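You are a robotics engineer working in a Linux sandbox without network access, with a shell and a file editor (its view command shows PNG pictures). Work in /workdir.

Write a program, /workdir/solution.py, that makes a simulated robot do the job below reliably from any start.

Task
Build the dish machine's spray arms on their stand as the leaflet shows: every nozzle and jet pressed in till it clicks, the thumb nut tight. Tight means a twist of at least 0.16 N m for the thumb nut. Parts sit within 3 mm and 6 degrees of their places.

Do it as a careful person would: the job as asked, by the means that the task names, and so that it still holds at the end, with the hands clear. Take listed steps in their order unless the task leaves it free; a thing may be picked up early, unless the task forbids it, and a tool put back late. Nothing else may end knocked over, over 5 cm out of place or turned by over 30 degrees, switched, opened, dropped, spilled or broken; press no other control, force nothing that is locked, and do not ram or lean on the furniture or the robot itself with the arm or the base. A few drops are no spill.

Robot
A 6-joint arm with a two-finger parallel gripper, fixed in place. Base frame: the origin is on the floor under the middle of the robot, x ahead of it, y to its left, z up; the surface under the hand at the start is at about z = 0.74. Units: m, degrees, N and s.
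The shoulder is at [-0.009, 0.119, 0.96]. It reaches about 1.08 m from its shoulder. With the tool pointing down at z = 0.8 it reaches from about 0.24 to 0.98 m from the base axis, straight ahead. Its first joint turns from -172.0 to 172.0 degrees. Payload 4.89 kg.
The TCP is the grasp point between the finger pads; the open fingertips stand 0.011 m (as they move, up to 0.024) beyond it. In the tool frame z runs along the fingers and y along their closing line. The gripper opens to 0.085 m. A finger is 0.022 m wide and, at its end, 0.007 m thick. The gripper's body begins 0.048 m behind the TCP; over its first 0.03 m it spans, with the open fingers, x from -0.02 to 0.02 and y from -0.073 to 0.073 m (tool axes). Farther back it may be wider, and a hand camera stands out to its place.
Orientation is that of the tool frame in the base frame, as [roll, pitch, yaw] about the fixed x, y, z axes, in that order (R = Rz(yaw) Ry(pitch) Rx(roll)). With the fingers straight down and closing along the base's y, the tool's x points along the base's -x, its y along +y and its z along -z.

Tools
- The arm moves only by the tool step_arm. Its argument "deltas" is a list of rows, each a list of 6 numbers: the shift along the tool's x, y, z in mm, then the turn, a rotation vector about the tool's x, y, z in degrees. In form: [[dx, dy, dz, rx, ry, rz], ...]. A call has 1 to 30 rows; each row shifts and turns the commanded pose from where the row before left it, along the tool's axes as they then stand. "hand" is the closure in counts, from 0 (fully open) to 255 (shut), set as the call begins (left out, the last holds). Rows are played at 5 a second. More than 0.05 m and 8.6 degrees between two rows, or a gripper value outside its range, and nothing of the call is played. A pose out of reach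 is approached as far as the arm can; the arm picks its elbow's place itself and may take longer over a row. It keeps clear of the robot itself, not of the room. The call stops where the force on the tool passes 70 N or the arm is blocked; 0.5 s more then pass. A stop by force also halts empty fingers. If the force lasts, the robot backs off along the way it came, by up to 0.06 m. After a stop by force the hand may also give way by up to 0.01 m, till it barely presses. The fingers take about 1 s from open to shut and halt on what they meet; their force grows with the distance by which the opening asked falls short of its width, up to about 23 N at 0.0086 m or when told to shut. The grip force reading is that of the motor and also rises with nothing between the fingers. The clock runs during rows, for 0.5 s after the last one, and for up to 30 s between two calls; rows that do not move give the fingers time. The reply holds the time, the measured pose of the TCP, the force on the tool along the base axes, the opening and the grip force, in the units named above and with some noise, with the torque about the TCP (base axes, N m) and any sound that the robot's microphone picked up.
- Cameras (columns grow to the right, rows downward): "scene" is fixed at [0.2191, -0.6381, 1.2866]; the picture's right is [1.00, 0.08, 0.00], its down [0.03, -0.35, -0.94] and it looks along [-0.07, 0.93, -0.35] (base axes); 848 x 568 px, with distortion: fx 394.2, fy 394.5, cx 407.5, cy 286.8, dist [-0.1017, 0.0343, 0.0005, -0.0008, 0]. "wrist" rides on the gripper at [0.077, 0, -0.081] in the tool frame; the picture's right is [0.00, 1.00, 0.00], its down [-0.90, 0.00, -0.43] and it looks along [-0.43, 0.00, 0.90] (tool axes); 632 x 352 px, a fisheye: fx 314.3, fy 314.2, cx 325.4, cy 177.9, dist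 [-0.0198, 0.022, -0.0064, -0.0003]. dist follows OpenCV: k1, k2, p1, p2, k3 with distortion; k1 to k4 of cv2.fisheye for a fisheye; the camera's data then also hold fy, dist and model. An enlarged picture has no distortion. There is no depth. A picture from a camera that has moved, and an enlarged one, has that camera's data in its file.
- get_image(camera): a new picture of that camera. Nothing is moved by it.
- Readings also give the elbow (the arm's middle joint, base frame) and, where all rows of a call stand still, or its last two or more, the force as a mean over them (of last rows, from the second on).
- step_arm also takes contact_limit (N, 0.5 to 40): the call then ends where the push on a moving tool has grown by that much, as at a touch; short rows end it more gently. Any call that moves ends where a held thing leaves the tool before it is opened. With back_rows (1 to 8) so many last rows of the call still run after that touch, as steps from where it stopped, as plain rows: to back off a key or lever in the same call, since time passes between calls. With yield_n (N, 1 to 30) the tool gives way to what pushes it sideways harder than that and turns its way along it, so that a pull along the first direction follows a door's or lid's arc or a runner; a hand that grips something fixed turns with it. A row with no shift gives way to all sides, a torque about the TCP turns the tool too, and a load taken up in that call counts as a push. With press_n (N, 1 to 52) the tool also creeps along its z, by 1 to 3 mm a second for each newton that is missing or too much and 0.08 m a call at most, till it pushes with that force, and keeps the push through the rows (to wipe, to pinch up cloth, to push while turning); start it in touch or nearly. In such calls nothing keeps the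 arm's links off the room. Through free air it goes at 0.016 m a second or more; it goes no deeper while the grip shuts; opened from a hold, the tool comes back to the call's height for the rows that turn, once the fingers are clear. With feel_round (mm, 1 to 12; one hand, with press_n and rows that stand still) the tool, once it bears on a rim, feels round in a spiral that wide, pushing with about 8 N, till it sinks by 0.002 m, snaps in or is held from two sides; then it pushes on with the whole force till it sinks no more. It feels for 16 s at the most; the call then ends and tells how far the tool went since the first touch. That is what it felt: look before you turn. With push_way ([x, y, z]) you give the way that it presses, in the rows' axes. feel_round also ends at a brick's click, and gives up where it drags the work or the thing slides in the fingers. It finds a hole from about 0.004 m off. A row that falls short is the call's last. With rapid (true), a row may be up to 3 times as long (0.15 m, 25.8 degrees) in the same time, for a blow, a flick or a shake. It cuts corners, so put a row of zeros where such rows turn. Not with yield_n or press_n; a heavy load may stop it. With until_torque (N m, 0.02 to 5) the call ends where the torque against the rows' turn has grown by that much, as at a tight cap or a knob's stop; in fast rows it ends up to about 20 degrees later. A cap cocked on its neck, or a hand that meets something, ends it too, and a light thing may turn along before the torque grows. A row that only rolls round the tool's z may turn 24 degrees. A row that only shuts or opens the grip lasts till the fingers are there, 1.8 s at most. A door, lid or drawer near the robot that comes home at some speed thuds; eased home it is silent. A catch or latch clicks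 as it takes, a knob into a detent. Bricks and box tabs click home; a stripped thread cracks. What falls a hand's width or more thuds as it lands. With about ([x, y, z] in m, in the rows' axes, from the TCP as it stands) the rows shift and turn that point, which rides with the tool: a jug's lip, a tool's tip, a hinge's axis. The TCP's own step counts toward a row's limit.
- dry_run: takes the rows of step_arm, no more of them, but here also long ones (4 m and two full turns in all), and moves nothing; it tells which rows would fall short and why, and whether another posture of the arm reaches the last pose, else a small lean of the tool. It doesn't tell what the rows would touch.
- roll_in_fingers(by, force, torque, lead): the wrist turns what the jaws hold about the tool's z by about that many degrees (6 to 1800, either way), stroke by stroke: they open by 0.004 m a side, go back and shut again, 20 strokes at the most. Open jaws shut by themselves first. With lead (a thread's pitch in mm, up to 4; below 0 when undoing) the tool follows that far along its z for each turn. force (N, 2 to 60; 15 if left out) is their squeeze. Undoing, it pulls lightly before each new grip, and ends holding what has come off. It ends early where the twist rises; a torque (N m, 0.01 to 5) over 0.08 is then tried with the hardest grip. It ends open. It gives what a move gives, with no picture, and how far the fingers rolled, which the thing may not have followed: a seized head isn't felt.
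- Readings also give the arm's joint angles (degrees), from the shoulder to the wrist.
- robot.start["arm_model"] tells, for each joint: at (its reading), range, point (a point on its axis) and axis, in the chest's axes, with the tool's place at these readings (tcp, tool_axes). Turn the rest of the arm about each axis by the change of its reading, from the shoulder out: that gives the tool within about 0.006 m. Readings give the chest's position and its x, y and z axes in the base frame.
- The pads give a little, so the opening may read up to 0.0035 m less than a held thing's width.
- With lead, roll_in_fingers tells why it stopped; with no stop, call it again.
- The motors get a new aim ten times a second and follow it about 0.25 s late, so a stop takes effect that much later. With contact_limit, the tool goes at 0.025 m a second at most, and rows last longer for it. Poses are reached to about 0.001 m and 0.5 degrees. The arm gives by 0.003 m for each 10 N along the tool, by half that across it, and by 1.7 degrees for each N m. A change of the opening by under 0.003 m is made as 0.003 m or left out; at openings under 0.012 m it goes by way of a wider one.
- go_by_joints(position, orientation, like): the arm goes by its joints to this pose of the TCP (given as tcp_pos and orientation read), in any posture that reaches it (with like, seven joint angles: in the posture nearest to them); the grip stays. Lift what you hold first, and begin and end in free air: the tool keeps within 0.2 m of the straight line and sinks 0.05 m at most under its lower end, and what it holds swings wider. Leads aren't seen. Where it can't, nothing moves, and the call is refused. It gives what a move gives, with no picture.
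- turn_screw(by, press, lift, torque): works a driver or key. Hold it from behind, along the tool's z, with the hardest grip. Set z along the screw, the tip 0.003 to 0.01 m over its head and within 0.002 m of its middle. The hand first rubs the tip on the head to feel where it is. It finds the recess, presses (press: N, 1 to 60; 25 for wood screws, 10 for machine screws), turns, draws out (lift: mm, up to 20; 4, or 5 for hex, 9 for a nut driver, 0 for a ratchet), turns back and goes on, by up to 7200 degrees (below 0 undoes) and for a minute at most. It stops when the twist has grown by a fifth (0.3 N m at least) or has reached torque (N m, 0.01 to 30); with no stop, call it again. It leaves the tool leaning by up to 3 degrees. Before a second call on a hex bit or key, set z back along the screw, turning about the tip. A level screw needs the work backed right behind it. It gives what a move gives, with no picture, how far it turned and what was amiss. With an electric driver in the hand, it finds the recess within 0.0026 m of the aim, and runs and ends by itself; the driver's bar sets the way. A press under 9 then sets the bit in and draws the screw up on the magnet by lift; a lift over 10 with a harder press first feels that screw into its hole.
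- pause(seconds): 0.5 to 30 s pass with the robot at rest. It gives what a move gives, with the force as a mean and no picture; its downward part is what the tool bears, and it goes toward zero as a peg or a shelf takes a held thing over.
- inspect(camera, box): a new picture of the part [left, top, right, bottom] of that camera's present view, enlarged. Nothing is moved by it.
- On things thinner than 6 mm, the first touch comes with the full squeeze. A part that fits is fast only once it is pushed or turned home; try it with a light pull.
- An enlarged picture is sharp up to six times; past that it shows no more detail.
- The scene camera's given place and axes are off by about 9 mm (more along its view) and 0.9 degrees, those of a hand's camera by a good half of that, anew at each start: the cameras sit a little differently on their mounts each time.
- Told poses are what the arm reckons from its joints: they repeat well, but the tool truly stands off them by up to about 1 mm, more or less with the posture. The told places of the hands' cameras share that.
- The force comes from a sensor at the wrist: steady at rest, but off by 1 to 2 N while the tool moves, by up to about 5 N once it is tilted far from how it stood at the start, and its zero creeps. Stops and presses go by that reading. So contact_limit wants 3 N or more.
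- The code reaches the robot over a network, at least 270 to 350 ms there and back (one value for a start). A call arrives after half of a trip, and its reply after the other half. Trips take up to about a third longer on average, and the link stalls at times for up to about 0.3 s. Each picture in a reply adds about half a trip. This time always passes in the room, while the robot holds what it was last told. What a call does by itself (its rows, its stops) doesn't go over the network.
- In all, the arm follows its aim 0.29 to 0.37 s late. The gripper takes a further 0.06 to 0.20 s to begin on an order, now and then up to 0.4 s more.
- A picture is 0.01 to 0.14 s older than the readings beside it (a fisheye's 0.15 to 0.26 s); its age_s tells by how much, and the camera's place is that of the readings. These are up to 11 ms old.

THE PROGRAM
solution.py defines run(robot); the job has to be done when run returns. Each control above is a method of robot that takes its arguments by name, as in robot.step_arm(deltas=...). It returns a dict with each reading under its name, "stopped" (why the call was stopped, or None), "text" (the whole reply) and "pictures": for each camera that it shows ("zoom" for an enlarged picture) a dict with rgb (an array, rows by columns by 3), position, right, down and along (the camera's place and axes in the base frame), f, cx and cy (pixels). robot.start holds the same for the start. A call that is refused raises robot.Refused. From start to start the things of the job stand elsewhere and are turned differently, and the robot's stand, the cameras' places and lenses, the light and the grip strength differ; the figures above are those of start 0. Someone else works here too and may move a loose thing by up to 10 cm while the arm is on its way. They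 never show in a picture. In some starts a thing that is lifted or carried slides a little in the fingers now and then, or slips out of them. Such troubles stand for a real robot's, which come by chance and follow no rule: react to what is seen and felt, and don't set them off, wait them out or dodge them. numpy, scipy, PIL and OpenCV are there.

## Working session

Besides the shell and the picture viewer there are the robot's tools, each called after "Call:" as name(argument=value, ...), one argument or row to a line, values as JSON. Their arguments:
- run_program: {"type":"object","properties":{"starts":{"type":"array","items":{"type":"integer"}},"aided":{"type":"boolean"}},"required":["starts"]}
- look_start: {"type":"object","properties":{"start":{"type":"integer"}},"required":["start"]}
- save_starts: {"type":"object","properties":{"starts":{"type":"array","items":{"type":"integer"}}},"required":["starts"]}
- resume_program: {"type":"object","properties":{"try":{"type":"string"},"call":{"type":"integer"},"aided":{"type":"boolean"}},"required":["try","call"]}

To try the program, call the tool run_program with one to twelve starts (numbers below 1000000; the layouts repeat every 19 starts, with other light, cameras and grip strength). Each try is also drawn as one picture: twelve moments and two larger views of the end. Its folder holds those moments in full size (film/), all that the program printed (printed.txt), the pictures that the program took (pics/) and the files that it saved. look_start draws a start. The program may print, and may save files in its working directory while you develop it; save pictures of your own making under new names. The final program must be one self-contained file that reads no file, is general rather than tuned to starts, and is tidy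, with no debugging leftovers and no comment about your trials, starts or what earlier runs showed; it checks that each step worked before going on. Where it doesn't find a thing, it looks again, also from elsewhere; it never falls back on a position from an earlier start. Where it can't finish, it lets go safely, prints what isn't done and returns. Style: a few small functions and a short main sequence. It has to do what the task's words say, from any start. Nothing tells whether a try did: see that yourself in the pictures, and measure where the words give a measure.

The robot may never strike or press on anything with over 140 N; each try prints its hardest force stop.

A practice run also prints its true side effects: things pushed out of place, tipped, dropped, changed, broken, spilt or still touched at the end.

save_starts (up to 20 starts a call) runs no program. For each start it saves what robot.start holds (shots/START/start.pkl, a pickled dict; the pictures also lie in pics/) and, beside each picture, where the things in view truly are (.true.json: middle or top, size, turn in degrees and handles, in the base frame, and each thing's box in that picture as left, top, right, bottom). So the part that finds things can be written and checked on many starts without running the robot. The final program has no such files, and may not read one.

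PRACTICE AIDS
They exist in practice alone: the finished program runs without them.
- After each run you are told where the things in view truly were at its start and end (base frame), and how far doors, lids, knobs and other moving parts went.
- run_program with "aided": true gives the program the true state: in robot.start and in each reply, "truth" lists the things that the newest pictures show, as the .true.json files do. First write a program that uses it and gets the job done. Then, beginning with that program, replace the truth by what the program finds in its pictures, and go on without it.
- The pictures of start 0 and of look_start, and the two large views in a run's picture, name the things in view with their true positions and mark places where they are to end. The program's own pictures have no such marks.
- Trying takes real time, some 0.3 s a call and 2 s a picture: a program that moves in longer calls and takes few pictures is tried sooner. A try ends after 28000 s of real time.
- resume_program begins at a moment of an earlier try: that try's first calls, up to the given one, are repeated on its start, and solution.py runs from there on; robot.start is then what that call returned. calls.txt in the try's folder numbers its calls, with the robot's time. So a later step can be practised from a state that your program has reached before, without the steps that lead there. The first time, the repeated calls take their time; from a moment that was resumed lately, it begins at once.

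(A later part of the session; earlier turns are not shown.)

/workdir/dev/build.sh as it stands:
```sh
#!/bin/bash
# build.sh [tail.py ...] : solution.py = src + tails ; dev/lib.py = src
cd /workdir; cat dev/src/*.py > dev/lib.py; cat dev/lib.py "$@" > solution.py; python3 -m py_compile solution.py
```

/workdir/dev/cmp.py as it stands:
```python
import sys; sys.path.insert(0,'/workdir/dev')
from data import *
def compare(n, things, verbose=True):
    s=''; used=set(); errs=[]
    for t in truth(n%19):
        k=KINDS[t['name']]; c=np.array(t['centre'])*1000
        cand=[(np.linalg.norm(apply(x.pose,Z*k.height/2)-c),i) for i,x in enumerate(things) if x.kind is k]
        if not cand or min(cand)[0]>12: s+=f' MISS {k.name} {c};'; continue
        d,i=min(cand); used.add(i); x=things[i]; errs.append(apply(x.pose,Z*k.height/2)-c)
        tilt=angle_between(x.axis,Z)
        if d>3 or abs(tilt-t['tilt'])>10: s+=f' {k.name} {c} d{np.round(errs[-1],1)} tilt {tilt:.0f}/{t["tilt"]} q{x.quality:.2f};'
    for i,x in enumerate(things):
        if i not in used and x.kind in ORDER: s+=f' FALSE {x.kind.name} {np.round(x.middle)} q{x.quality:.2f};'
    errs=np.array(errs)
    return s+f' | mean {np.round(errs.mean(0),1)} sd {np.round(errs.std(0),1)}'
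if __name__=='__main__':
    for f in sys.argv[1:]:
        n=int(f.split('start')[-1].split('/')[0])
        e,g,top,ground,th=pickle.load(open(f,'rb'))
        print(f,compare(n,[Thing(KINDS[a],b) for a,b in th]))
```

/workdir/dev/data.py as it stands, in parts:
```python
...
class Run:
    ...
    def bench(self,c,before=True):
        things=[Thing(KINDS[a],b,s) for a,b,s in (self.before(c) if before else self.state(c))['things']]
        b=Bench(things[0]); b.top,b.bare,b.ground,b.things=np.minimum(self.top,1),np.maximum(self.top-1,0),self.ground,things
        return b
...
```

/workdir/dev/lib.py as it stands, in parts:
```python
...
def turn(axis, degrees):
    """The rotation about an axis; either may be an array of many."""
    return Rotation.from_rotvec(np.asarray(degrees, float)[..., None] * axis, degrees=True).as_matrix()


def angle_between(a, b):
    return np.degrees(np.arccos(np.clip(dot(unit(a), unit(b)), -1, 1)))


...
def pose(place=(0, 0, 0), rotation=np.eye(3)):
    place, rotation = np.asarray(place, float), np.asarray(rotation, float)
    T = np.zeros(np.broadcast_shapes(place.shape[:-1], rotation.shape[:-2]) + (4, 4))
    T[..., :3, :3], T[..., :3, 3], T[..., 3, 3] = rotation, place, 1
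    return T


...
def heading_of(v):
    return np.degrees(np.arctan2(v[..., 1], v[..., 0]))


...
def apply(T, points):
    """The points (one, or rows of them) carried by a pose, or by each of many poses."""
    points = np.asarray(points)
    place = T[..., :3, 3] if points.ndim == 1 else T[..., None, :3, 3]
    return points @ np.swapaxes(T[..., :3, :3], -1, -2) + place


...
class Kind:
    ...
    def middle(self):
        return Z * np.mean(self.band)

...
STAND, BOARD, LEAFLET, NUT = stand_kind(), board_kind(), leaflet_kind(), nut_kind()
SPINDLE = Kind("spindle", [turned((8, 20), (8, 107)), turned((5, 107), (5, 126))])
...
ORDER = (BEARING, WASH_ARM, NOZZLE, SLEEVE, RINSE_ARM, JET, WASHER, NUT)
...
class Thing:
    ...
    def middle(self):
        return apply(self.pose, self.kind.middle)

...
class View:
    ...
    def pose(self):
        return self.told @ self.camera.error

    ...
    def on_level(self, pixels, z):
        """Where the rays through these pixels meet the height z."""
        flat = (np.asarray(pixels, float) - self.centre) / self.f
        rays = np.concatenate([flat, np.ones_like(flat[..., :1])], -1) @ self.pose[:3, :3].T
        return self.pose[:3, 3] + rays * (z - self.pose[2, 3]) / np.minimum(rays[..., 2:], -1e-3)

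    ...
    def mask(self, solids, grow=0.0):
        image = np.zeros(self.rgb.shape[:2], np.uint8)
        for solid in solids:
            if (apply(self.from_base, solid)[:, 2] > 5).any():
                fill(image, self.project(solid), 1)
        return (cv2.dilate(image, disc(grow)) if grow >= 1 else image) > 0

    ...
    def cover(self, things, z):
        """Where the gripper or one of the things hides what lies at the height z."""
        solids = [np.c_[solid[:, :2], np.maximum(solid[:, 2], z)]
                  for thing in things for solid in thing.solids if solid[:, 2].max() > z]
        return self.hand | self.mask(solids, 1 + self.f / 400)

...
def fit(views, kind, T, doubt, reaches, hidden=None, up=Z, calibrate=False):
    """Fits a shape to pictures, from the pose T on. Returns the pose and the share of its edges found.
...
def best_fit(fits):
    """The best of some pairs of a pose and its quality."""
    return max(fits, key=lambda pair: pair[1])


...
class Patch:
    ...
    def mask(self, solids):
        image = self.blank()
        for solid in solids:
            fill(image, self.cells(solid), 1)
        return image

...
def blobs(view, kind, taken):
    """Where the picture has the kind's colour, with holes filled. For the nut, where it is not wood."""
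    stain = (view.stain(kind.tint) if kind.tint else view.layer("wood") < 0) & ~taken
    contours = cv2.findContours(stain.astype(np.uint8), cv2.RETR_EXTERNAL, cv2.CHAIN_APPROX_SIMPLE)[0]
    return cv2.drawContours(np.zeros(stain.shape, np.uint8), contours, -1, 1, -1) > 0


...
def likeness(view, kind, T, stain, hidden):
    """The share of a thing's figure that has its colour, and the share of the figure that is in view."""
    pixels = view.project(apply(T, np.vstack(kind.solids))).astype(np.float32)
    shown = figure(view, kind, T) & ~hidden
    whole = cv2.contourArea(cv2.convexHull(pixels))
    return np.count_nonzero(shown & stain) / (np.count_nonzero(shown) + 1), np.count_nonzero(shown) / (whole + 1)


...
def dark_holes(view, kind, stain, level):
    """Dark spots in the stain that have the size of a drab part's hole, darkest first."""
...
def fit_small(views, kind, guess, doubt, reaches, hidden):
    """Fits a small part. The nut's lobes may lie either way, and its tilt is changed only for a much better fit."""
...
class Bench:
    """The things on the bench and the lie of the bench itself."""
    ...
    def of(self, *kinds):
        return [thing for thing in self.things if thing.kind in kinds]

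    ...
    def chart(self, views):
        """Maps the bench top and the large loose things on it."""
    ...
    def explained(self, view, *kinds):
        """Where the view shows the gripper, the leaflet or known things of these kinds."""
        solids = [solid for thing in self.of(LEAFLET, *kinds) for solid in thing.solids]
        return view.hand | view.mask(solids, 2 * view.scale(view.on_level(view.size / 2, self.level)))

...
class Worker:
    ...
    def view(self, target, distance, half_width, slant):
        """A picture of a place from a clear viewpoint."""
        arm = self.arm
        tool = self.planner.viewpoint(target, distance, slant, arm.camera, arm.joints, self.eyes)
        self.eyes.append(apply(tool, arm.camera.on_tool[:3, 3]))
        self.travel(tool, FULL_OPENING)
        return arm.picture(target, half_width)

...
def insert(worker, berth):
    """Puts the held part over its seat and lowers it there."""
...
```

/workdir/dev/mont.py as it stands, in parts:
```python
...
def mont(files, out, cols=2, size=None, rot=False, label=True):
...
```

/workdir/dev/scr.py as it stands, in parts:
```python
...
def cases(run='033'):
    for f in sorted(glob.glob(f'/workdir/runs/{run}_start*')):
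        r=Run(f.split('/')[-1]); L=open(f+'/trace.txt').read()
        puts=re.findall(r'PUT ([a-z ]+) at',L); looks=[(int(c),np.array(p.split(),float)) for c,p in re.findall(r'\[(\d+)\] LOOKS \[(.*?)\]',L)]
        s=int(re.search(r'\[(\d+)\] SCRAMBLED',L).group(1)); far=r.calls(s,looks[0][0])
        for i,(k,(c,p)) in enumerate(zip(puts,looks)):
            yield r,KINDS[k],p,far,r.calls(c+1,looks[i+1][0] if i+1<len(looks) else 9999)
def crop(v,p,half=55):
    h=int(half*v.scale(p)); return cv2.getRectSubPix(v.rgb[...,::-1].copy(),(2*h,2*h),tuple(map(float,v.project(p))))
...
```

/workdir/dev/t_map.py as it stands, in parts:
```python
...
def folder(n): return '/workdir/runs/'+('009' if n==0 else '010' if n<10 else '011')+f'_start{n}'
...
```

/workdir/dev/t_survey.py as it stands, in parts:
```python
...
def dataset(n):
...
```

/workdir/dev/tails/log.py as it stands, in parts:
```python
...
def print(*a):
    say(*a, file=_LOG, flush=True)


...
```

```bash
cd /workdir && dev/build.sh && cat dev/t_survey.py && cat dev/t_scr.py dev/scr.py && cat dev/tails/scramble.py && cat dev/data.py
```

```text
import sys; sys.path.insert(0,'/workdir/dev')
from data import *
from cmp import compare
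import time
def dataset(n):
    folder=glob.glob(f'/workdir/runs/02[34]_start{n}')[0]
    vs,th=run_pics(folder)
    sweep_at=int(re.search(r'\[(\d+)\] sweep',open(folder+'/printed.txt').read()).group(1))
    calls=sorted(vs)
    cal=[vs[c] for c in calls if c<=sweep_at][-6:]
    rest=[vs[c] for c in calls if c>sweep_at]
    high=[v for v in rest if abs(v.tool[2,3]-1140)<3]
    close=[v for v in rest if v not in high]
    return th,cal,high,close
def replay(n,log=False):
    th,cal,high,close=dataset(n)
    b=Bench(th[0]); b.things[1:]=[Thing(SPINDLE,th[0].pose)]
    b.chart(cal+high)
    for v in cal+high: 
        b.update(v)
    far=compare(n,b.things)
    for v in close: b.update(v)
    return b,far,compare(n,b.things)
if __name__=='__main__':
    from multiprocessing import Pool
    def one(n):
        t=time.process_time(); b,far,near=replay(n)
        return f'{n} far:{far.split("|")[0]}\n   near:{near} cpu {time.process_time()-t:.0f}'
    with Pool(2) as p:
        for s in p.imap(one,[int(a) for a in sys.argv[1:]] or range(19,38)): print(s,flush=True)
import sys,time; sys.path.insert(0,'/workdir/dev')
from scr import *
def one(case):
    r,k,p,far,near=case; out=[]; false=0; t0=time.process_time()
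    for c in far+near:
        v=r.view(c)
        if not v.shows(v.project(p+20*Z),v.hand,20): continue
        b=r.bench(near[0]); true=b.of(k)[-1]; b.things=[t for t in b.things if t.kind is not k]
        b.discover(v,k); f=b.of(k)
        good=[t for t in f if np.linalg.norm((t.middle-true.middle)[:2])<28]
        false+=len(f)-len(good)
        out.append(('|' if c==near[0] else '')+('%.0f/%.0f/%.0f'%(good[0].quality*100,good[0].middle[2]-b.level,angle_between(good[0].axis,Z)) if good else '-'))
    return f'{r.folder[-3:]} {k.name} {" ".join(out)} false {false} cpu {time.process_time()-t0:.0f}'
C=list(cases(*sys.argv[1:]))
def idx(i): return one(C[i])
from multiprocessing import Pool
with Pool(2) as p:
    for s in p.imap(idx,range(len(C))): print(s,flush=True)
import sys,time; sys.path.insert(0,'/workdir/dev')
from data import *
def cases(run='033'):
    for f in sorted(glob.glob(f'/workdir/runs/{run}_start*')):
        r=Run(f.split('/')[-1]); L=open(f+'/trace.txt').read()
        puts=re.findall(r'PUT ([a-z ]+) at',L); looks=[(int(c),np.array(p.split(),float)) for c,p in re.findall(r'\[(\d+)\] LOOKS \[(.*?)\]',L)]
        s=int(re.search(r'\[(\d+)\] SCRAMBLED',L).group(1)); far=r.calls(s,looks[0][0])
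        for i,(k,(c,p)) in enumerate(zip(puts,looks)):
            yield r,KINDS[k],p,far,r.calls(c+1,looks[i+1][0] if i+1<len(looks) else 9999)
def crop(v,p,half=55):
    h=int(half*v.scale(p)); return cv2.getRectSubPix(v.rgb[...,::-1].copy(),(2*h,2*h),tuple(map(float,v.project(p))))
if __name__=='__main__':
    ims=[]
    for r,k,p,far,near in cases():
        if k is SLEEVE and r.folder[-1] in '472' or k is NUT and r.folder[-1] in '07':
            ims+=[crop(r.view(c),p+15*Z) for c in ([far[1],far[3]]+near[:6])]
    mont(ims,'v/scr.png',8,220)


SCRAMBLE = dict(kinds=(NUT, SLEEVE), then="looks", tip=True)
CAP[0] = 2200


def _spot(worker, thing, rng):
    bench = worker.bench
    board = bench.of(BOARD)[0]
    for _ in range(3000):
        c = rng.random()
        if c < 0.45:
            p = apply(bench.stand, np.array([rng.uniform(-135, 135), rng.uniform(-34, 34), 0]))
        elif c < 0.75:
            p = apply(bench.stand, np.array([rng.uniform(-28, 28), rng.uniform(-95, 95), 0]))
        else:
            p = apply(board.pose, np.array([rng.uniform(-150, 150), rng.uniform(-90, 90), 0]))
        under = bench.relief(bench.others(thing), p)
        r = thing.kind.width / 2
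        if SCRAMBLE["tip"] and thing.kind is NUT and not (under.near(p, 0) < bench.level + 1 < under.near(p, 6)):
            continue
        if SCRAMBLE["tip"] and thing.kind is SLEEVE and not (c < 0.75 and under.near(p, 0) > bench.level + 3):
            continue
        if under.near(p, r + 4) < bench.level + 17.5 and bench.relief(bench.loose(*ORDER)).near(p, r + 12) < bench.level + 1:
            yield np.r_[p[:2], under.near(p, 9 if thing.kind is NUT else r)]


def _put(worker, kind, rng):
    bench, arm = worker.bench, worker.arm
    loose = [t for t in bench.loose(kind) if not getattr(t, "put", False)]
    thing = examine(worker, loose[int(rng.integers(len(loose)))])
    grips = clear_grips(worker.planner, bench.things, thing)
    on_side = rng.random() < 0.3
    grips = [g for g in grips if not (SCRAMBLE["tip"] and (kind is SLEEVE or on_side) and not thing.lies) or lean_of(g.tool) > 40]
    for spot in islice(_spot(worker, thing, rng), 25):
        lies = thing.lies or (SCRAMBLE["tip"] and (kind is SLEEVE or (kind is NUT and on_side)))
        rest = pose(Z * kind.width / 2, turn(Y, 90) @ turn(Z, np.arange(0, 360, 45))) if lies else pose(kind.middle)[None]
        poses = shifted(flat_pose((0, 0, 0), np.arange(0, 360, 20))[:, None] @ rest @ pose(-kind.middle), spot).reshape(-1, 4, 4)
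        berth = Berth(worker.planner, bench.others(thing), kind, poses, short=(6, 12))
        grip = choose_grip(grips, thing, berth)
        if grip:
            take(worker, thing, grip)
            lay_down(worker, berth)
            bench.things[-1].put = True
            say(f"put {kind.name} at stand {apply(inverse(bench.stand), spot)} base {spot}")
            print(f"[{CALLS[0]}] PUT {kind.name} at stand {apply(inverse(bench.stand), spot)} base {spot}")
            return spot


_survey0 = survey


def survey(worker):
    rng = np.random.default_rng(int(worker.arm.robot.start["pictures"]["wrist"]["rgb"].sum()))
    start = worker.arm.pose
    _survey0(worker)
    spots = []
    for kind in SCRAMBLE["kinds"]:
        try:
            spots.append(_put(worker, kind, rng))
        except Trouble as trouble:
            recover(worker, trouble)
            take_stock(worker)
    worker.travel(start, FULL_OPENING)
    print(f"[{CALLS[0]}] SCRAMBLED")
    if SCRAMBLE["then"] == "looks":
        calibrate(worker.arm, Thing(STAND, worker.bench.stand.copy()))
        for heading in heading_of(worker.bench.stand[:3, 3]) + np.arange(-1, 2) * 26:
            from_above(worker.arm, heading, (520, 860), 290)
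        for spot in spots:
            if spot is not None:
                print(f"[{CALLS[0]}] LOOKS {spot}")
                for args in ((330, 190, 15), (330, 190, 40), (280, 150, 30), (240, 110, 25), (220, 90, 45), (220, 90, 10), (220, 90, 45), (220, 90, 22)):
                    with suppress(Trouble):
                        worker.view(spot + 10 * Z, *args)
        _dump(worker, "bench.pkl")
        raise Trouble("the pictures are taken")
    worker.bench = None
    worker.arm.camera.error = np.eye(4)
    _survey0(worker)
import sys, json, glob, pickle, cv2, numpy as np
sys.path.insert(0,'/workdir/dev')
import lib
from lib import *
from mont import mont
def load(path):
    path=path.replace('.png','')
    d=json.load(open(path+'.json'))
    for k in ('position','right','down','along'): d[k]=np.array(d[k],float)
    d['rgb']=cv2.imread(path+'.png')[...,::-1].copy()
    return d
def start_of(n): return pickle.load(open(f'/workdir/shots/{n}/start.pkl','rb'))
def tool_of(s): return pose(np.array(s['tcp_pos'])*1000, Rotation.from_euler('xyz',s['orientation'],degrees=True).as_matrix())
def survey(n):
    s=start_of(n); cam=Camera(s,tool_of(s))
    files=[f for r in ('009','010','011','012') for f in sorted(glob.glob(f'/workdir/runs/{r}_start{n}/pics/*zoom.png'))]
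    return [View(load(f),cam,85.0) for f in files]
def truth(n):
    out=[]
    for c in ('scene','wrist'):
        for t in json.load(open(f'/workdir/shots/{n}/pics/000_{c}.true.json'))['things']:
            if not any(t['name']==o['name'] and t['centre']==o['centre'] for o in out): out.append(t)
    return out
def overlay(view,things,im=None,col=(0,255,0),s=1):
    if im is None: im=cv2.resize(view.rgb[...,::-1],None,fx=s,fy=s,interpolation=cv2.INTER_CUBIC)
    for t in things:
        for solid in t.solids:
            px=(view.project(solid)+0.5)*s-0.5
            if np.abs(px).max()>5000: continue
            cv2.polylines(im,[cv2.convexHull(np.round(px*16).astype(np.int32))],True,col,1,cv2.LINE_AA,4)
        for m in t.kind.marks:
            px=(view.project(apply(t.pose,m))+0.5)*s-0.5
            if np.abs(px).max()>5000: continue
            cv2.polylines(im,[np.round(px*16).astype(np.int32)],True,(255,0,255),1,cv2.LINE_AA,4)
    return im
def run_views(folder, n=None):
    n=int(folder.split('start')[-1].strip('/')) if n is None else n
    s=start_of(n%19)
    cam=Camera(s,tool_of(s))
    files=sorted(glob.glob(f'{folder}/pics/*zoom.png'),key=lambda f:int(f.split('/')[-1].split('_')[0]))
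    vs=[View(load(f),cam,85.0) for f in files]
    for v,f in zip(vs,files): v.name=f.split('/')[-1][:3]
    return vs
def rv(T): return np.round(Rotation.from_matrix(T[:3,:3]).as_rotvec(degrees=True),2)
KINDS={k.name:k for k in (STAND,SPINDLE,BOARD,LEAFLET,*ORDER)}
def run_pics(folder):
    """views of a run by call number, with that run's calibration"""
    vs=run_views(folder)
    calls=[int(l.split()[0]) for l in open(folder+'/calls.txt') if 'inspect' in l]
    try:
        e,g,top,ground,th=pickle.load(open(folder+'/bench.pkl','rb'))
        vs[0].camera.error,vs[0].camera.gain=e,g
    except FileNotFoundError: th=[]
    return dict(zip(calls,vs)),[Thing(KINDS[a],b) for a,b in th]
def dots(im,view,pts,col=(0,255,0),s=1):
    for u,v in (view.project(pts)+0.5)*s-0.5:
        if abs(u)<3000 and abs(v)<3000: cv2.circle(im,(int(u*16),int(v*16)),12,col,-1,cv2.LINE_AA,4)

class Run:
    """lazy access to a run's views and states by call number"""
    def __init__(self,folder):
        self.folder=folder=glob.glob(f'/workdir/runs/{folder}')[0]; n=int(folder.split('start')[-1])
        self.start=start_of(n%19); self.cam=Camera(self.start,tool_of(self.start))
        files=sorted(glob.glob(f'{folder}/pics/*zoom.png'),key=lambda f:int(f.split('/')[-1].split('_')[0]))
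        self.files=dict(zip([int(l.split()[0]) for l in open(folder+'/calls.txt') if 'inspect' in l],files))
        self.cam.error,self.cam.gain,self.top,self.ground,_=pickle.load(open(folder+'/bench.pkl','rb'))
        self.states=pickle.load(open(folder+'/states.pkl','rb')); self.kin=Kinematics(self.start)
    def state(self,c): return self.states[min(k for k in self.states if k>=c)]
    def before(self,c): return self.states[max(k for k in self.states if k<c)]
    def view(self,c):
        c=max(k for k in self.files if k<=c); return View(load(self.files[c]),self.cam,self.state(c)['opening'])
    def bench(self,c,before=True):
        things=[Thing(KINDS[a],b,s) for a,b,s in (self.before(c) if before else self.state(c))['things']]
        b=Bench(things[0]); b.top,b.bare,b.ground,b.things=np.minimum(self.top,1),np.maximum(self.top-1,0),self.ground,things
        return b
    def pic(self,c):
        im=self.view(c).rgb[...,::-1].copy(); cv2.putText(im,str(c),(5,40),0,1.3,(0,0,255),3); return im
    def calls(self,a,b): return [c for c in self.files if a<=c<=b]
np.set_printoptions(precision=1,suppress=True,linewidth=200)
```

```bash
cd /workdir && time python3 dev/t_survey.py 2>&1 | cut -c1-260
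```

```text
19 far: spacer sleeve [813. 435. 757.] d[ 6.1  2.8 -2.8] tilt 84/0 q0.94; 
   near: wash nozzle [756. 245. 750.] d[ 0.7 -0.8  1.9] tilt 107/90 q0.63; | mean [-0.   0.4  1.1] sd [0.4 0.4 0.8] cpu 29
20 far: thrust bearing [717. 273. 745.] d[ 0.3 -2.5  1.9] tilt 2/0 q0.98; spacer sleeve [972.  50. 757.] d[ 6.4 -3.1 -2. ] tilt 80/0 q0.94; wash nozzle [784. -11. 758.] d[ 0.7 -2.5  2.1] tilt 93/90 q0.82; wash nozzle [1004.   84.  750.] d[ 1.8 -4.1  2.2] tilt 
   near: spacer sleeve [972.  50. 757.] d[ 0.6 -1.8  2.6] tilt 7/0 q0.92; | mean [ 0.2 -1.1  2. ] sd [0.6 0.5 0.3] cpu 31
21 far: 
   near: | mean [-0.3 -0.5  0.6] sd [0.3 0.3 0.2] cpu 34
22 far: wash nozzle [804. 153. 750.] d[-1.3 -0.4  4.4] tilt 166/90 q0.81; wash nozzle [769. 219. 750.] d[2.3 0.3 0.2] tilt 73/90 q0.81; 
   near: | mean [ 0.2 -0.3  0.9] sd [0.3 0.3 0.3] cpu 28
23 far: spacer sleeve [668. 277. 757.] d[ 4.   0.1 -3.1] tilt 110/0 q0.83; wash nozzle [819. 191. 750.] d[-3.  -1.2  4.3] tilt 159/90 q0.74; FALSE thumb nut [720. 165. 758.] q0.54; 
   near: | mean [ 0.1 -0.1  1. ] sd [0.4 0.4 0.3] cpu 33
24 far: wash nozzle [680. 151. 750.] d[ 0.5 -0.6  1.3] tilt 100/90 q0.82; wash nozzle [718. -68. 750.] d[ 1.  -1.6  1.1] tilt 100/90 q0.79; rinse jet [714.  65. 748.] d[-2.5  3.8  5.5] tilt 20/90 q0.50; 
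   near: | mean [ 0.1 -0.2  0.9] sd [0.4 0.5 0.3] cpu 29
25 far: top washer [ 595. -321.  750.] d[ 0.6 -1.7 -4.4] tilt 9/21 q0.70; rinse jet [ 773. -454.  748.] d[-2.6  2.5  5.5] tilt 166/90 q0.91; FALSE thumb nut [ 463. -198.  756.] q0.46; 
   near: top washer [ 595. -321.  750.] d[ 0.4 -1.3 -4.1] tilt 8/21 q0.71; | mean [-0.  -0.2  0.7] sd [0.4 0.4 1.3] cpu 30
26 far: wash nozzle [620. 131. 756.] d[-0.2 -1.4  1.3] tilt 102/90 q0.93; rinse jet [735. 212. 748.] d[-3.  -1.5  5.2] tilt 162/90 q0.93; FALSE spacer sleeve [1017. -332.  754.] q0.46; 
   near: rinse jet [ 833. -138.  748.] d[0.9 0.1 0.3] tilt 76/90 q0.93; FALSE spacer sleeve [1017. -332.  754.] q0.46; | mean [-0.3  0.   0.8] sd [0.4 0.4 0.3] cpu 29
27 far: 
   near: | mean [-0.1  0.3  1. ] sd [0.4 0.3 0.2] cpu 28
28 far: thrust bearing [956.  87. 745.] d[5.7 1.1 1. ] tilt 4/0 q0.98; wash nozzle [ 778. -167.  750.] d[-0.   0.8  4.5] tilt 175/90 q0.68; wash nozzle [569. -46. 750.] d[ 2.8 -0.9  1.3] tilt 97/90 q0.70; wash nozzle [978. -12. 750.] d[3.8 1.3 1. ] tilt 91/90 
   near: FALSE spacer sleeve [1103. -300.  754.] q0.53; FALSE spacer sleeve [1111. -254.  754.] q0.49; | mean [0.8 0.1 1. ] sd [0.6 0.5 0.3] cpu 29
29 far: wash nozzle [ 282. -767.  750.] d[-1.1  0.4  4.3] tilt 160/90 q0.75; wash nozzle [ 371. -785.  750.] d[-1.6  0.2  4.4] tilt 174/90 q0.80; 
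   near: | mean [ 0.  -0.7  1. ] sd [0.4 0.4 0.3] cpu 28
30 far: thrust bearing [ 786. -144.  749.] d[ 4.6 -1.6 -2.5] tilt 15/17 q0.95; top washer [536. 222. 750.] d[ 2.6  0.6 -3.6] tilt 20/23 q0.70; wash nozzle [902. -47. 750.] d[-1.5 -0.7  5. ] tilt 175/90 q0.80; wash nozzle [766. 128. 750.] d[-3.3  1.2  5. ] tilt
   near: spacer sleeve [785. 238. 757.] d[ 2.1 -2.4  1.7] tilt 8/0 q0.94; top washer [536. 222. 750.] d[ 0.1 -1.1 -2.8] tilt 18/23 q0.87; FALSE spacer sleeve [462. 351. 759.] q0.50; | mean [ 0.6 -0.6  1. ] sd [0.6 0.7 1.3] cpu 28
31 far: wash nozzle [863. -38. 758.] d[-2.4  0.5  4.6] tilt 167/90 q0.84; 
   near: | mean [0.5 0.3 1.2] sd [0.3 0.4 0.3] cpu 24
32 far: wash nozzle [727. 158. 750.] d[2.3 1.4 1.3] tilt 91/90 q0.80; rinse jet [546. -16. 750.] d[ 1.8 -0.4  0.4] tilt 123/108 q0.90; 
   near: | mean [0.4 0.3 1.4] sd [0.5 0.6 0.4] cpu 28
33 far: wash nozzle [695.  -9. 750.] d[-1.4  0.2  3.5] tilt 136/90 q0.81; FALSE spacer sleeve [1014. -168.  754.] q0.57; 
   near: wash nozzle [660. 398. 750.] d[-0.1 -0.1  0. ] tilt 78/90 q0.80; | mean [0.1 0.2 0.7] sd [0.4 0.4 0.2] cpu 31
34 far: wash nozzle [793. -14. 750.] d[-2.2 -1.   4.9] tilt 161/90 q0.77; wash nozzle [805. -61. 750.] d[-3.  -0.4  5. ] tilt 172/90 q0.76; rinse jet [913.  82. 748.] d[-3.7 -2.   6. ] tilt 167/90 q0.89; FALSE thumb nut [505. 321. 759.] q0.46; 
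   near: | mean [ 0.2 -0.1  1.6] sd [0.5 0.6 0.4] cpu 26
35 far: rinse jet [502. -63. 748.] d[-0.9  2.7  5.7] tilt 175/90 q0.81; 
   near: | mean [ 0.5 -0.   1.3] sd [0.4 0.5 0.3] cpu 28
36 far: spacer sleeve [1029.  -10.  757.] d[ 6.7  0.3 -3.3] tilt 79/0 q0.88; rinse jet [739. 130. 748.] d[3.7 4.7 0.5] tilt 86/90 q0.51; 
   near: rinse jet [757. 205. 748.] d[-1.3  0.9  0.2] tilt 77/90 q0.99; | mean [-0.5  0.2  0.6] sd [0.5 0.7 0.4] cpu 24
37 far: wash nozzle [ 808. -102.  750.] d[-1.5  0.6  4.5] tilt 160/90 q0.73; rinse jet [1022.   50.  748.] d[ 3.  -0.4  0.9] tilt 84/90 q0.73; 
   near: | mean [0.2 0.7 1.1] sd [0.3 0.3 0.2] cpu 29
real	4m49.566s
user	9m5.214s
sys	0m2.040s
```

```bash
cd /workdir && cat dev/cmp.py | head -50; cat dev/t_leaf.py
```

```text
import sys; sys.path.insert(0,'/workdir/dev')
from data import *
def compare(n, things, verbose=True):
    s=''; used=set(); errs=[]
    for t in truth(n%19):
        k=KINDS[t['name']]; c=np.array(t['centre'])*1000
        cand=[(np.linalg.norm(apply(x.pose,Z*k.height/2)-c),i) for i,x in enumerate(things) if x.kind is k]
        if not cand or min(cand)[0]>12: s+=f' MISS {k.name} {c};'; continue
        d,i=min(cand); used.add(i); x=things[i]; errs.append(apply(x.pose,Z*k.height/2)-c)
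        tilt=angle_between(x.axis,Z)
        if d>3 or abs(tilt-t['tilt'])>10: s+=f' {k.name} {c} d{np.round(errs[-1],1)} tilt {tilt:.0f}/{t["tilt"]} q{x.quality:.2f};'
    for i,x in enumerate(things):
        if i not in used and x.kind in ORDER: s+=f' FALSE {x.kind.name} {np.round(x.middle)} q{x.quality:.2f};'
    errs=np.array(errs)
    return s+f' | mean {np.round(errs.mean(0),1)} sd {np.round(errs.std(0),1)}'
if __name__=='__main__':
    for f in sys.argv[1:]:
        n=int(f.split('start')[-1].split('/')[0])
        e,g,top,ground,th=pickle.load(open(f,'rb'))
        print(f,compare(n,[Thing(KINDS[a],b) for a,b in th]))
from data import *
for f in sorted(glob.glob('/workdir/runs/0[23][0-9]_start*/bench.pkl')):
    try: e,g,top,ground,th=pickle.load(open(f,'rb'))
    except Exception: continue
    run=f.split('/')[-2]
    if int(run[:3])<26: continue
    st=[b for a,b in th if a=='stand'][0]; L=[b for a,b in th if a=='leaflet']
    back=st[:3,1]*np.sign(st[:3,1]@st[:3,3]); side=np.cross(Z,back)
    n=int(run.split('start')[1])%19
    if L: d=L[0][:3,3]-st[:3,3]; print(n,run,f'back {d@back:.0f} side {d@side:.0f} turn {(heading_of(L[0][:3,0])-heading_of(back)+180)%360-180:.0f}')
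    else: print(n,run,'NO LEAFLET')
```

```bash
cd /workdir && cat > dev/t_leaf2.py <<'E'
import sys; sys.path.insert(0,'/workdir/dev')
from t_survey import *
def one(n):
    th,cal,high,close=dataset(n)
    b=Bench(th[0]); b.things[1:]=[Thing(SPINDLE,th[0].pose)]
    b.chart(cal+high)
    st=b.stand; side=np.cross(Z,b.back); L=b.of(LEAFLET)
    if not L: return f'{n} NO LEAFLET'
    T=L[0].pose; d=T[:3,3]-st[:3,3]
    return f'{n} back {d@b.back:.0f} side {d@side:.0f} turn {(heading_of(T[:3,0])-heading_of(b.back)+180)%360-180:.0f} q {L[0].quality:.2f}'
from multiprocessing import Pool
with Pool(2) as p:
    for s in p.imap(one,range(19,38)): print(s,flush=True)
E
time python3 dev/t_leaf2.py; cd dev && python3 t_leaf.py | sort -n | awk '{k=$1; if(k!=p) printf "\n%s: ",k; printf "%s/%s  ",$4,$6; p=k}'
```

```text
19 back 278 side 9 turn -3 q 0.74
20 back 205 side 48 turn 10 q 0.79
21 back 269 side 62 turn -6 q 0.73
22 back 259 side 28 turn -3 q 0.72
23 back 271 side 77 turn -3 q 0.82
24 back 267 side -85 turn 3 q 0.67
25 back 242 side 87 turn -1 q 0.81
26 back 234 side 66 turn -1 q 0.80
27 back 274 side 1 turn 1 q 0.68
28 back 215 side -17 turn -3 q 0.70
29 back 206 side -91 turn -7 q 0.66
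30 back 235 side 1 turn -11 q 0.67
31 back 258 side -63 turn 7 q 0.68
32 back 253 side -18 turn -2 q 0.68
33 back 199 side -35 turn 2 q 0.83
34 back 277 side -16 turn 5 q 0.74
35 back 259 side -67 turn 2 q 0.68
36 back 264 side -49 turn -0 q 0.72
37 back 206 side 37 turn 15 q 0.81
276/8  278/9  277/10  277/9  277/10  
1: 204/49  204/49  204/49  203/49  203/50  204/50  
2: 269/62  268/62  270/62  269/62  269/62  270/62  
3: 260/29  260/28  259/29  259/29  259/28  260/28  
4: 272/77  272/77  271/77  271/77  271/77  
5: 269/-76  268/-77  267/-85  268/-95  
6: 243/88  242/88  242/87  242/87  242/87  613/-447  
7: 234/67  234/67  235/67  235/67  
8: 274/1  273/1  274/1  274/1  
9: 215/-17  215/-17  214/-16  214/-16  214/-17  
10: 206/-90  206/-90  207/-91  206/-90  207/-90  207/-90  
11: 234/1  233/1  
12: 260/-70  258/-62  258/-62  258/-62  
13: 252/-18  252/-18  252/-18  
14: 199/-26  199/-35  200/-30  200/-28  200/-31  
15: 278/-17  278/-18  280/-18  
16: 258/-68  257/-74  259/-68  259/-67  
17: 264/-57  264/-56  265/-51  
18: 206/44  207/37  
real	2m22.357s
user	4m33.620s
sys	0m1.648s
```

```bash
cd /workdir && ls runs/037_start0; for s in 0 2 4 7 8 11 12 14 15 17; do echo "== $s"; grep -h "PUT\|LOOKS\|Setback" runs/037_start$s/trace.txt | cut -c1-120; done; ls runs/037_start2/film | head -20
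```

```text
bench.pkl
calls.txt
film
film.png
o_075_hand.png
pics
printed.txt
solution.py
states.pkl
trace.txt
== 0
Setback: the thumb nut is not where it was.
[79] PUT spacer sleeve at stand [-103.9    7.1    6. ] base [648.4 289.9 747.2]
[105] LOOKS [648.4 289.9 747.2]
== 2
[69] PUT thumb nut at stand [-88.2 -24.6   6. ] base [588.9 181.8 747. ]
[86] PUT spacer sleeve at stand [ 27.6 -28.4   8. ] base [509.6 266.3 749. ]
[112] LOOKS [588.9 181.8 747. ]
[128] LOOKS [509.6 266.3 749. ]
== 4
[65] PUT thumb nut at stand [-213.1  -35.3    8.1] base [650.2 134.8 749.6]
[81] PUT spacer sleeve at stand [-126.8   -7.9    6. ] base [569.9 176.6 747.5]
[107] LOOKS [650.2 134.8 749.6]
[123] LOOKS [569.9 176.6 747.5]
== 7
[66] PUT thumb nut at stand [-22.2 -65.4   6. ] base [607.  221.5 747.1]
[83] PUT spacer sleeve at stand [31.9 23.9  8. ] base [505.7 196.3 749.1]
[109] LOOKS [607.  221.5 747.1]
[125] LOOKS [505.7 196.3 749.1]
== 8
[61] PUT thumb nut at stand [ 21.1 -83.7   6. ] base [587.8 336.  746.5]
[77] PUT spacer sleeve at stand [-88.   -5.5   6. ] base [609.8 203.6 746.5]
[103] LOOKS [587.8 336.  746.5]
[119] LOOKS [609.8 203.6 746.5]
== 11
Setback: the thumb nut is not where it was.
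[72] PUT spacer sleeve at stand [102.7   0.6   6. ] base [506.2 298.5 746.9]
[98] LOOKS [506.2 298.5 746.9]
== 12
[63] PUT thumb nut at stand [61.4 23.2  6. ] base [556.5 288.9 747.7]
[79] PUT spacer sleeve at stand [ 62.7 -14.2   6. ] base [582.  316.2 747.7]
[105] LOOKS [556.5 288.9 747.7]
[121] LOOKS [582.  316.2 747.7]
== 14
[65] PUT thumb nut at stand [120.  -25.5   6. ] base [478.1 506.5 747. ]
[82] PUT spacer sleeve at stand [15.5 43.4  8. ] base [503.3 383.9 749. ]
[108] LOOKS [478.1 506.5 747. ]
[124] LOOKS [503.3 383.9 749. ]
== 15
[69] PUT thumb nut at stand [-117.5   23.4    6. ] base [575.8 197.3 747. ]
[85] PUT spacer sleeve at stand [93.1 -8.4  6. ] base [449.8 369.1 747. ]
[111] LOOKS [575.8 197.3 747. ]
[127] LOOKS [449.8 369.1 747. ]
== 17
[67] PUT thumb nut at stand [ 19.5 -65.9   6. ] base [612.4 286.9 747. ]
[83] PUT spacer sleeve at stand [-6.7 79.8  6. ] base [528.  165.2 747. ]
[109] LOOKS [612.4 286.9 747. ]
[125] LOOKS [528.  165.2 747. ]
00_0s.png
01_21s.png
02_33s.png
03_56s.png
04_110s.png
05_136s.png
06_156s.png
07_187s.png
08_223s.png
09_264s.png
10_299s.png
11_349s.png
```

```bash
cd /workdir && cat > /tmp/m37.py <<'E'
import sys; sys.path.insert(0,'/workdir/dev')
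from scr import *
N=[];S=[]
for r,k,p,far,near in cases('037'):
    ims=[crop(r.view(c),p+12*Z,45) for c in [near[2],near[4],near[5],near[7]]]
    ims=[cv2.resize(i,(200,200)) for i in ims]
    cv2.putText(ims[0],r.folder.split('start')[1],(5,25),0,0.8,(0,0,255),2)
    (N if k is NUT else S).extend(ims)
mont(N,'v/n37.png',8,200); mont(S,'v/s37.png',8,200)
E
python3 /tmp/m37.py; python3 dev/t_scr.py 037
```

```text
rt0 spacer sleeve - - - - - - - - - - |- - - - - - - - false 0 cpu 8
t11 spacer sleeve - - - - - - - - |- - - - - - - - false 0 cpu 5
t12 thumb nut - - - - - - - - - |- - - - - - - - false 17 cpu 5
t12 spacer sleeve - - - - - - - - - |- - - - 53/13/85 - - - false 0 cpu 6
t14 thumb nut 77/9/21 86/9/20 82/9/23 84/9/22 86/9/22 85/9/22 - 81/9/22 - 81/9/22 |84/9/21 80/9/23 88/9/23 88/9/23 77/9/26 84/9/23 86/10/24 88/9/23 false 0 cpu 6
t14 spacer sleeve - 72/13/95 - 51/13/97 - 55/13/93 - - - |- - - 47/13/104 50/13/102 - 96/13/104 97/13/102 false 2 cpu 6
t15 thumb nut 90/9/24 90/9/25 90/9/25 88/9/23 81/9/24 89/9/23 90/9/17 90/9/19 90/9/23 90/9/25 |90/9/24 90/9/25 79/9/25 84/9/25 - 74/9/11 90/10/26 84/9/24 false 0 cpu 7
t15 spacer sleeve - - - - - - - - |- - - - - - - - false 1 cpu 4
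t17 thumb nut 78/9/20 76/9/0 64/9/19 87/9/21 67/10/18 84/9/19 - 88/9/20 76/9/20 |80/9/19 78/9/21 77/9/26 83/9/22 89/9/23 89/9/22 81/10/24 77/10/17 false 1 cpu 6
t17 spacer sleeve - - - - - - - - |- - - - - - - - false 0 cpu 4
rt2 thumb nut 84/9/0 70/9/1 68/9/1 71/9/1 75/9/0 76/9/0 68/9/0 74/9/1 76/9/0 |69/9/1 79/9/0 77/9/1 66/9/0 - 75/9/0 84/8/1 81/9/1 false 1 cpu 6
rt2 spacer sleeve - 56/13/95 60/13/91 - - - 50/13/96 48/13/90 |- 54/13/92 - - - 98/13/108 - - false 1 cpu 6
rt4 thumb nut 83/9/31 77/9/29 73/9/31 78/9/31 66/9/20 |67/9/30 81/9/30 - 77/9/10 - 82/9/33 - 76/9/31 false 0 cpu 7
rt4 spacer sleeve - - - - - - - - |- - 49/23/6 - - - - - false 0 cpu 4
rt7 thumb nut 81/9/1 83/9/19 - 88/9/19 75/9/17 84/9/19 77/9/17 81/9/18 69/9/17 |86/9/19 85/9/19 68/10/19 81/9/19 86/10/21 85/9/19 88/10/21 78/10/16 false 0 cpu 6
rt7 spacer sleeve 91/13/105 93/13/105 - 96/13/105 - 92/13/104 - - |- - - 96/13/107 - - - - false 0 cpu 5
rt8 thumb nut 68/9/19 77/9/1 80/9/20 84/9/20 70/9/18 82/9/19 80/9/18 87/9/19 76/9/20 |86/9/1 64/10/20 77/9/24 85/9/21 89/10/22 70/9/1 82/10/22 72/9/20 false 1 cpu 6
rt8 spacer sleeve - - - - - - - - - |- - - - - - - - false 0 cpu 5
```

View /workdir/v/n37.png

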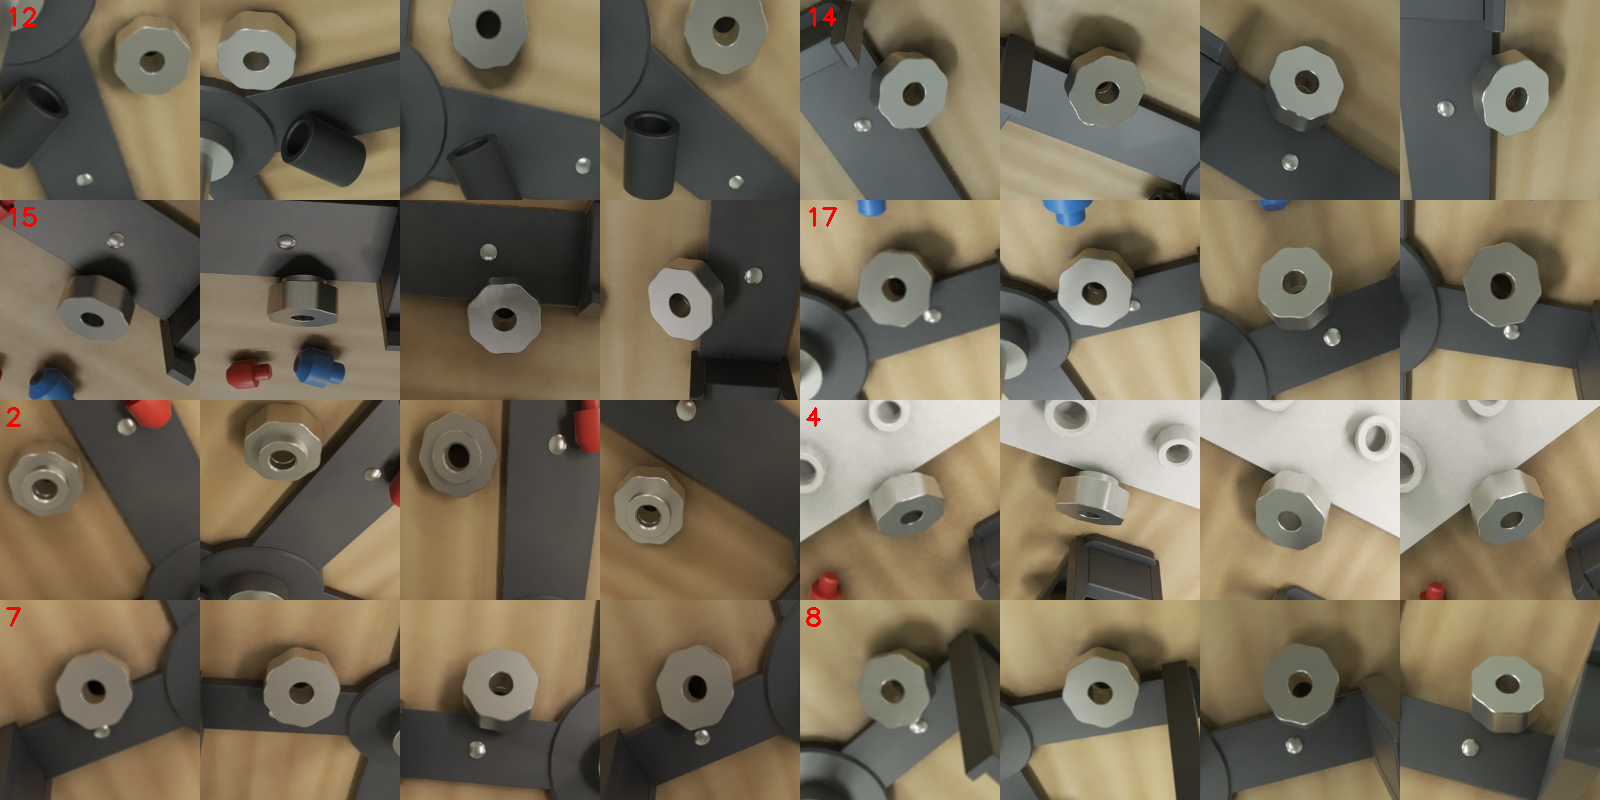

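View /workdir/v/s37.png

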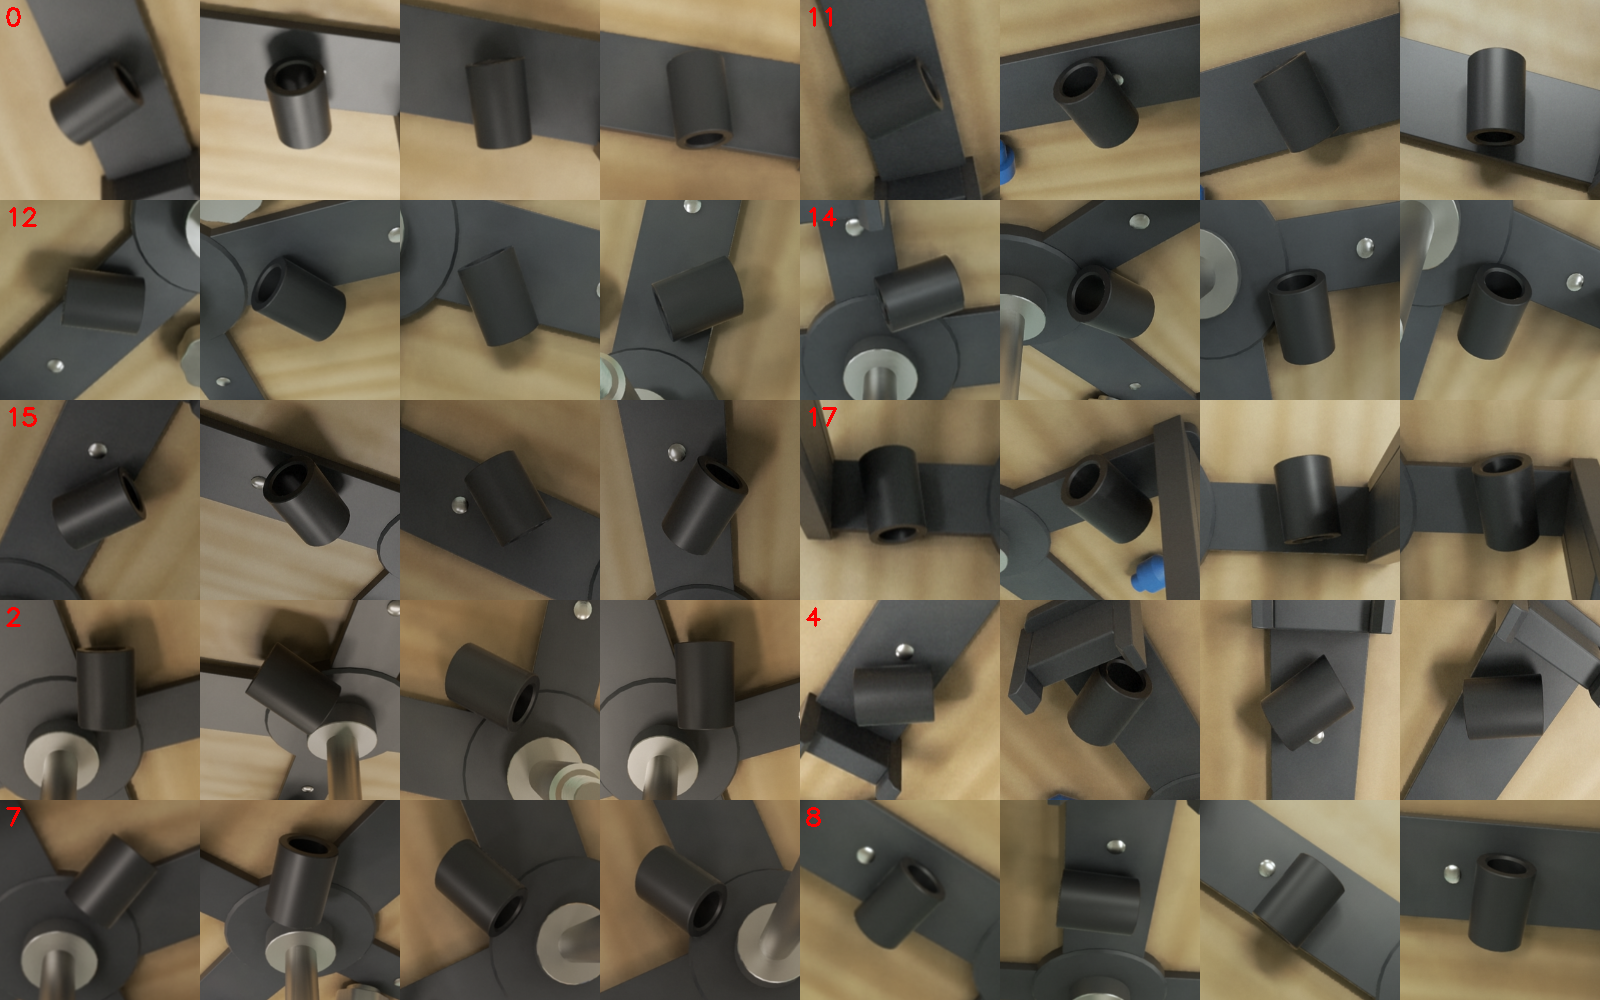

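```bash
cd /workdir && cat dev/ed.py && cat > /tmp/tip.py <<'E'
import sys; sys.path.insert(0,'/workdir/dev')
from scr import *
def match_tipped(view, kind, stain, hole, hidden):
    guesses = pose(hole, turn(Z, np.arange(0, 360, 20)) @ turn(Y, 45 if kind is NUT else 85)) @ pose(-kind.height * Z)
    guesses = guesses[angle_between(guesses[:, :3, 2], view.pose[:3, 3] - hole) < 70]
    if not len(guesses): return None,0
    rough = best_fit(fit([view], kind, T, (3, 2, 8, 15), (4, 3), [hidden]) for T in guesses)[0]
    T, support = fit_small([view], kind, rough, (3, 2, 8, 15), (3, 2, 1.2), [hidden])
    c,s=likeness(view, kind, T, stain, hidden)
    return T, support*c*(s>0.45)
def one(case):
    r,k,p,far,near=case; out=[]; t0=time.process_time(); F=[]; nh=0
    for c in near:
        v=r.view(c); b=r.bench(near[0]); true=b.of(k)[-1]; b.things=[t for t in b.things if t.kind is not k]
        stain = blobs(v, k, b.explained(v, SPINDLE, *ORDER))
        sockets = v.mask([apply(board.pose, mark) for board in b.of(BOARD) for mark in BOARD.marks], 2)
        hidden=v.cover(b.things,b.level+18); best='-'
        res=[]
        for px in dark_holes(v,k,stain&~sockets,b.level):
            nh+=1
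            T,q=match_tipped(v,k,stain,v.on_level(px,b.level+18),hidden)
            if T is not None: res.append(Thing(k,T,quality=q))
        good=sorted([t for t in res if np.linalg.norm((t.middle-true.middle)[:2])<(40 if k is NUT else 25)],key=lambda t:-t.quality)
        F+=[round(t.quality*100) for t in res if t not in good and t.quality>0.35]
        out.append('%.0f/%.0f/%.0f'%(good[0].quality*100,good[0].middle[2]-b.level,angle_between(good[0].axis,Z)) if good else '-')
    return f'{r.folder[-3:]} {k.name} {" ".join(out)} false {sorted(F)[::-1]} holes {nh} cpu {time.process_time()-t0:.0f}'
C=[c for c in cases('037') if not (c[1] is NUT and c[0].folder[-3:] in('rt0','t11'))]
def idx(i): return one(C[i])
from multiprocessing import Pool
with Pool(2) as p:
    for s in p.imap(idx,range(len(C))): print(s,flush=True)
E
python3 /tmp/tip.py
```

```text
def sub(p,a,b,new):
    p='/workdir/dev/'+p; s=open(p).read(); i=s.index(a); j=s.index(b,i) if b else len(s); open(p,'w').write(s[:i]+new+s[j:])
def rep(p,a,b):
    p='/workdir/dev/'+p; s=open(p).read(); assert a in s,a; open(p,'w').write(s.replace(a,b))
HD,SH,V,D,B,A,P,G,J,H=['src/'+x+'.py' for x in '00_head 10_shapes 20_vision 30_detect 35_bench 40_arm 50_plan 55_grip 60_job 70_handle'.split()]
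T='tails/trace.py'
rt0 spacer sleeve - 32/16/90 49/18/94 34/16/90 23/14/78 - 26/16/80 52/17/98 false [39] holes 80 cpu 4
t11 spacer sleeve - 69/13/92 40/17/103 36/17/91 48/14/96 - 53/17/97 55/18/98 false [45, 35] holes 80 cpu 5
t12 thumb nut 75/12/22 90/11/63 79/12/52 82/11/53 59/12/72 89/12/12 71/12/74 76/11/35 false [] holes 80 cpu 7
t12 spacer sleeve - 41/18/108 38/17/97 24/16/90 27/19/87 - 28/18/110 28/17/92 false [52, 46, 37] holes 80 cpu 4
t14 thumb nut 93/12/22 88/12/23 97/13/24 98/12/26 87/11/28 93/11/24 94/12/24 96/12/24 false [] holes 80 cpu 6
t14 spacer sleeve - 37/17/89 32/17/100 33/15/83 37/14/86 - 28/17/84 36/14/88 false [44, 39, 35] holes 80 cpu 3
t15 thumb nut 99/11/25 99/11/25 85/11/26 84/9/26 24/12/47 99/11/26 100/11/26 100/10/25 false [46, 42] holes 80 cpu 6
t15 spacer sleeve - 37/17/85 44/17/85 58/17/98 35/17/85 - 64/19/89 57/17/98 false [50, 45, 43, 43, 39] holes 80 cpu 3
t17 thumb nut 90/13/22 93/14/22 86/14/33 95/12/22 99/11/24 98/12/23 89/13/27 88/14/29 false [] holes 80 cpu 6
t17 spacer sleeve - 70/13/94 63/17/89 28/16/96 66/15/94 - 65/18/89 68/18/89 false [36] holes 80 cpu 3
rt2 thumb nut 69/11/40 36/12/60 84/11/59 59/10/36 32/10/22 67/11/18 21/10/38 71/9/51 false [] holes 80 cpu 6
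rt2 spacer sleeve 22/16/82 - 33/17/95 29/16/94 26/15/93 - 41/17/99 37/17/94 false [45, 39, 39, 38, 36] holes 80 cpu 3
rt4 thumb nut 93/12/34 92/12/31 88/12/33 87/11/33 16/12/43 90/11/33 19/12/45 93/12/33 false [] holes 80 cpu 5
rt4 spacer sleeve - 50/20/89 26/17/88 64/15/95 78/14/95 - 34/16/92 28/16/87 false [42, 42, 38, 36, 36] holes 80 cpu 3
rt7 thumb nut 94/13/20 94/12/20 73/14/34 91/11/20 92/12/22 96/11/20 99/13/21 88/14/29 false [] holes 80 cpu 6
rt7 spacer sleeve - 57/14/83 - 22/18/87 72/15/106 - 37/18/94 47/13/82 false [54, 47, 39, 38, 35] holes 80 cpu 3
rt8 thumb nut 85/13/21 79/14/25 89/12/26 96/12/22 98/11/23 90/12/21 84/15/21 86/12/24 false [] holes 80 cpu 5
rt8 spacer sleeve - 62/15/89 62/15/99 31/19/96 23/18/81 - 49/15/93 52/16/99 false [40] holes 80 cpu 3
```

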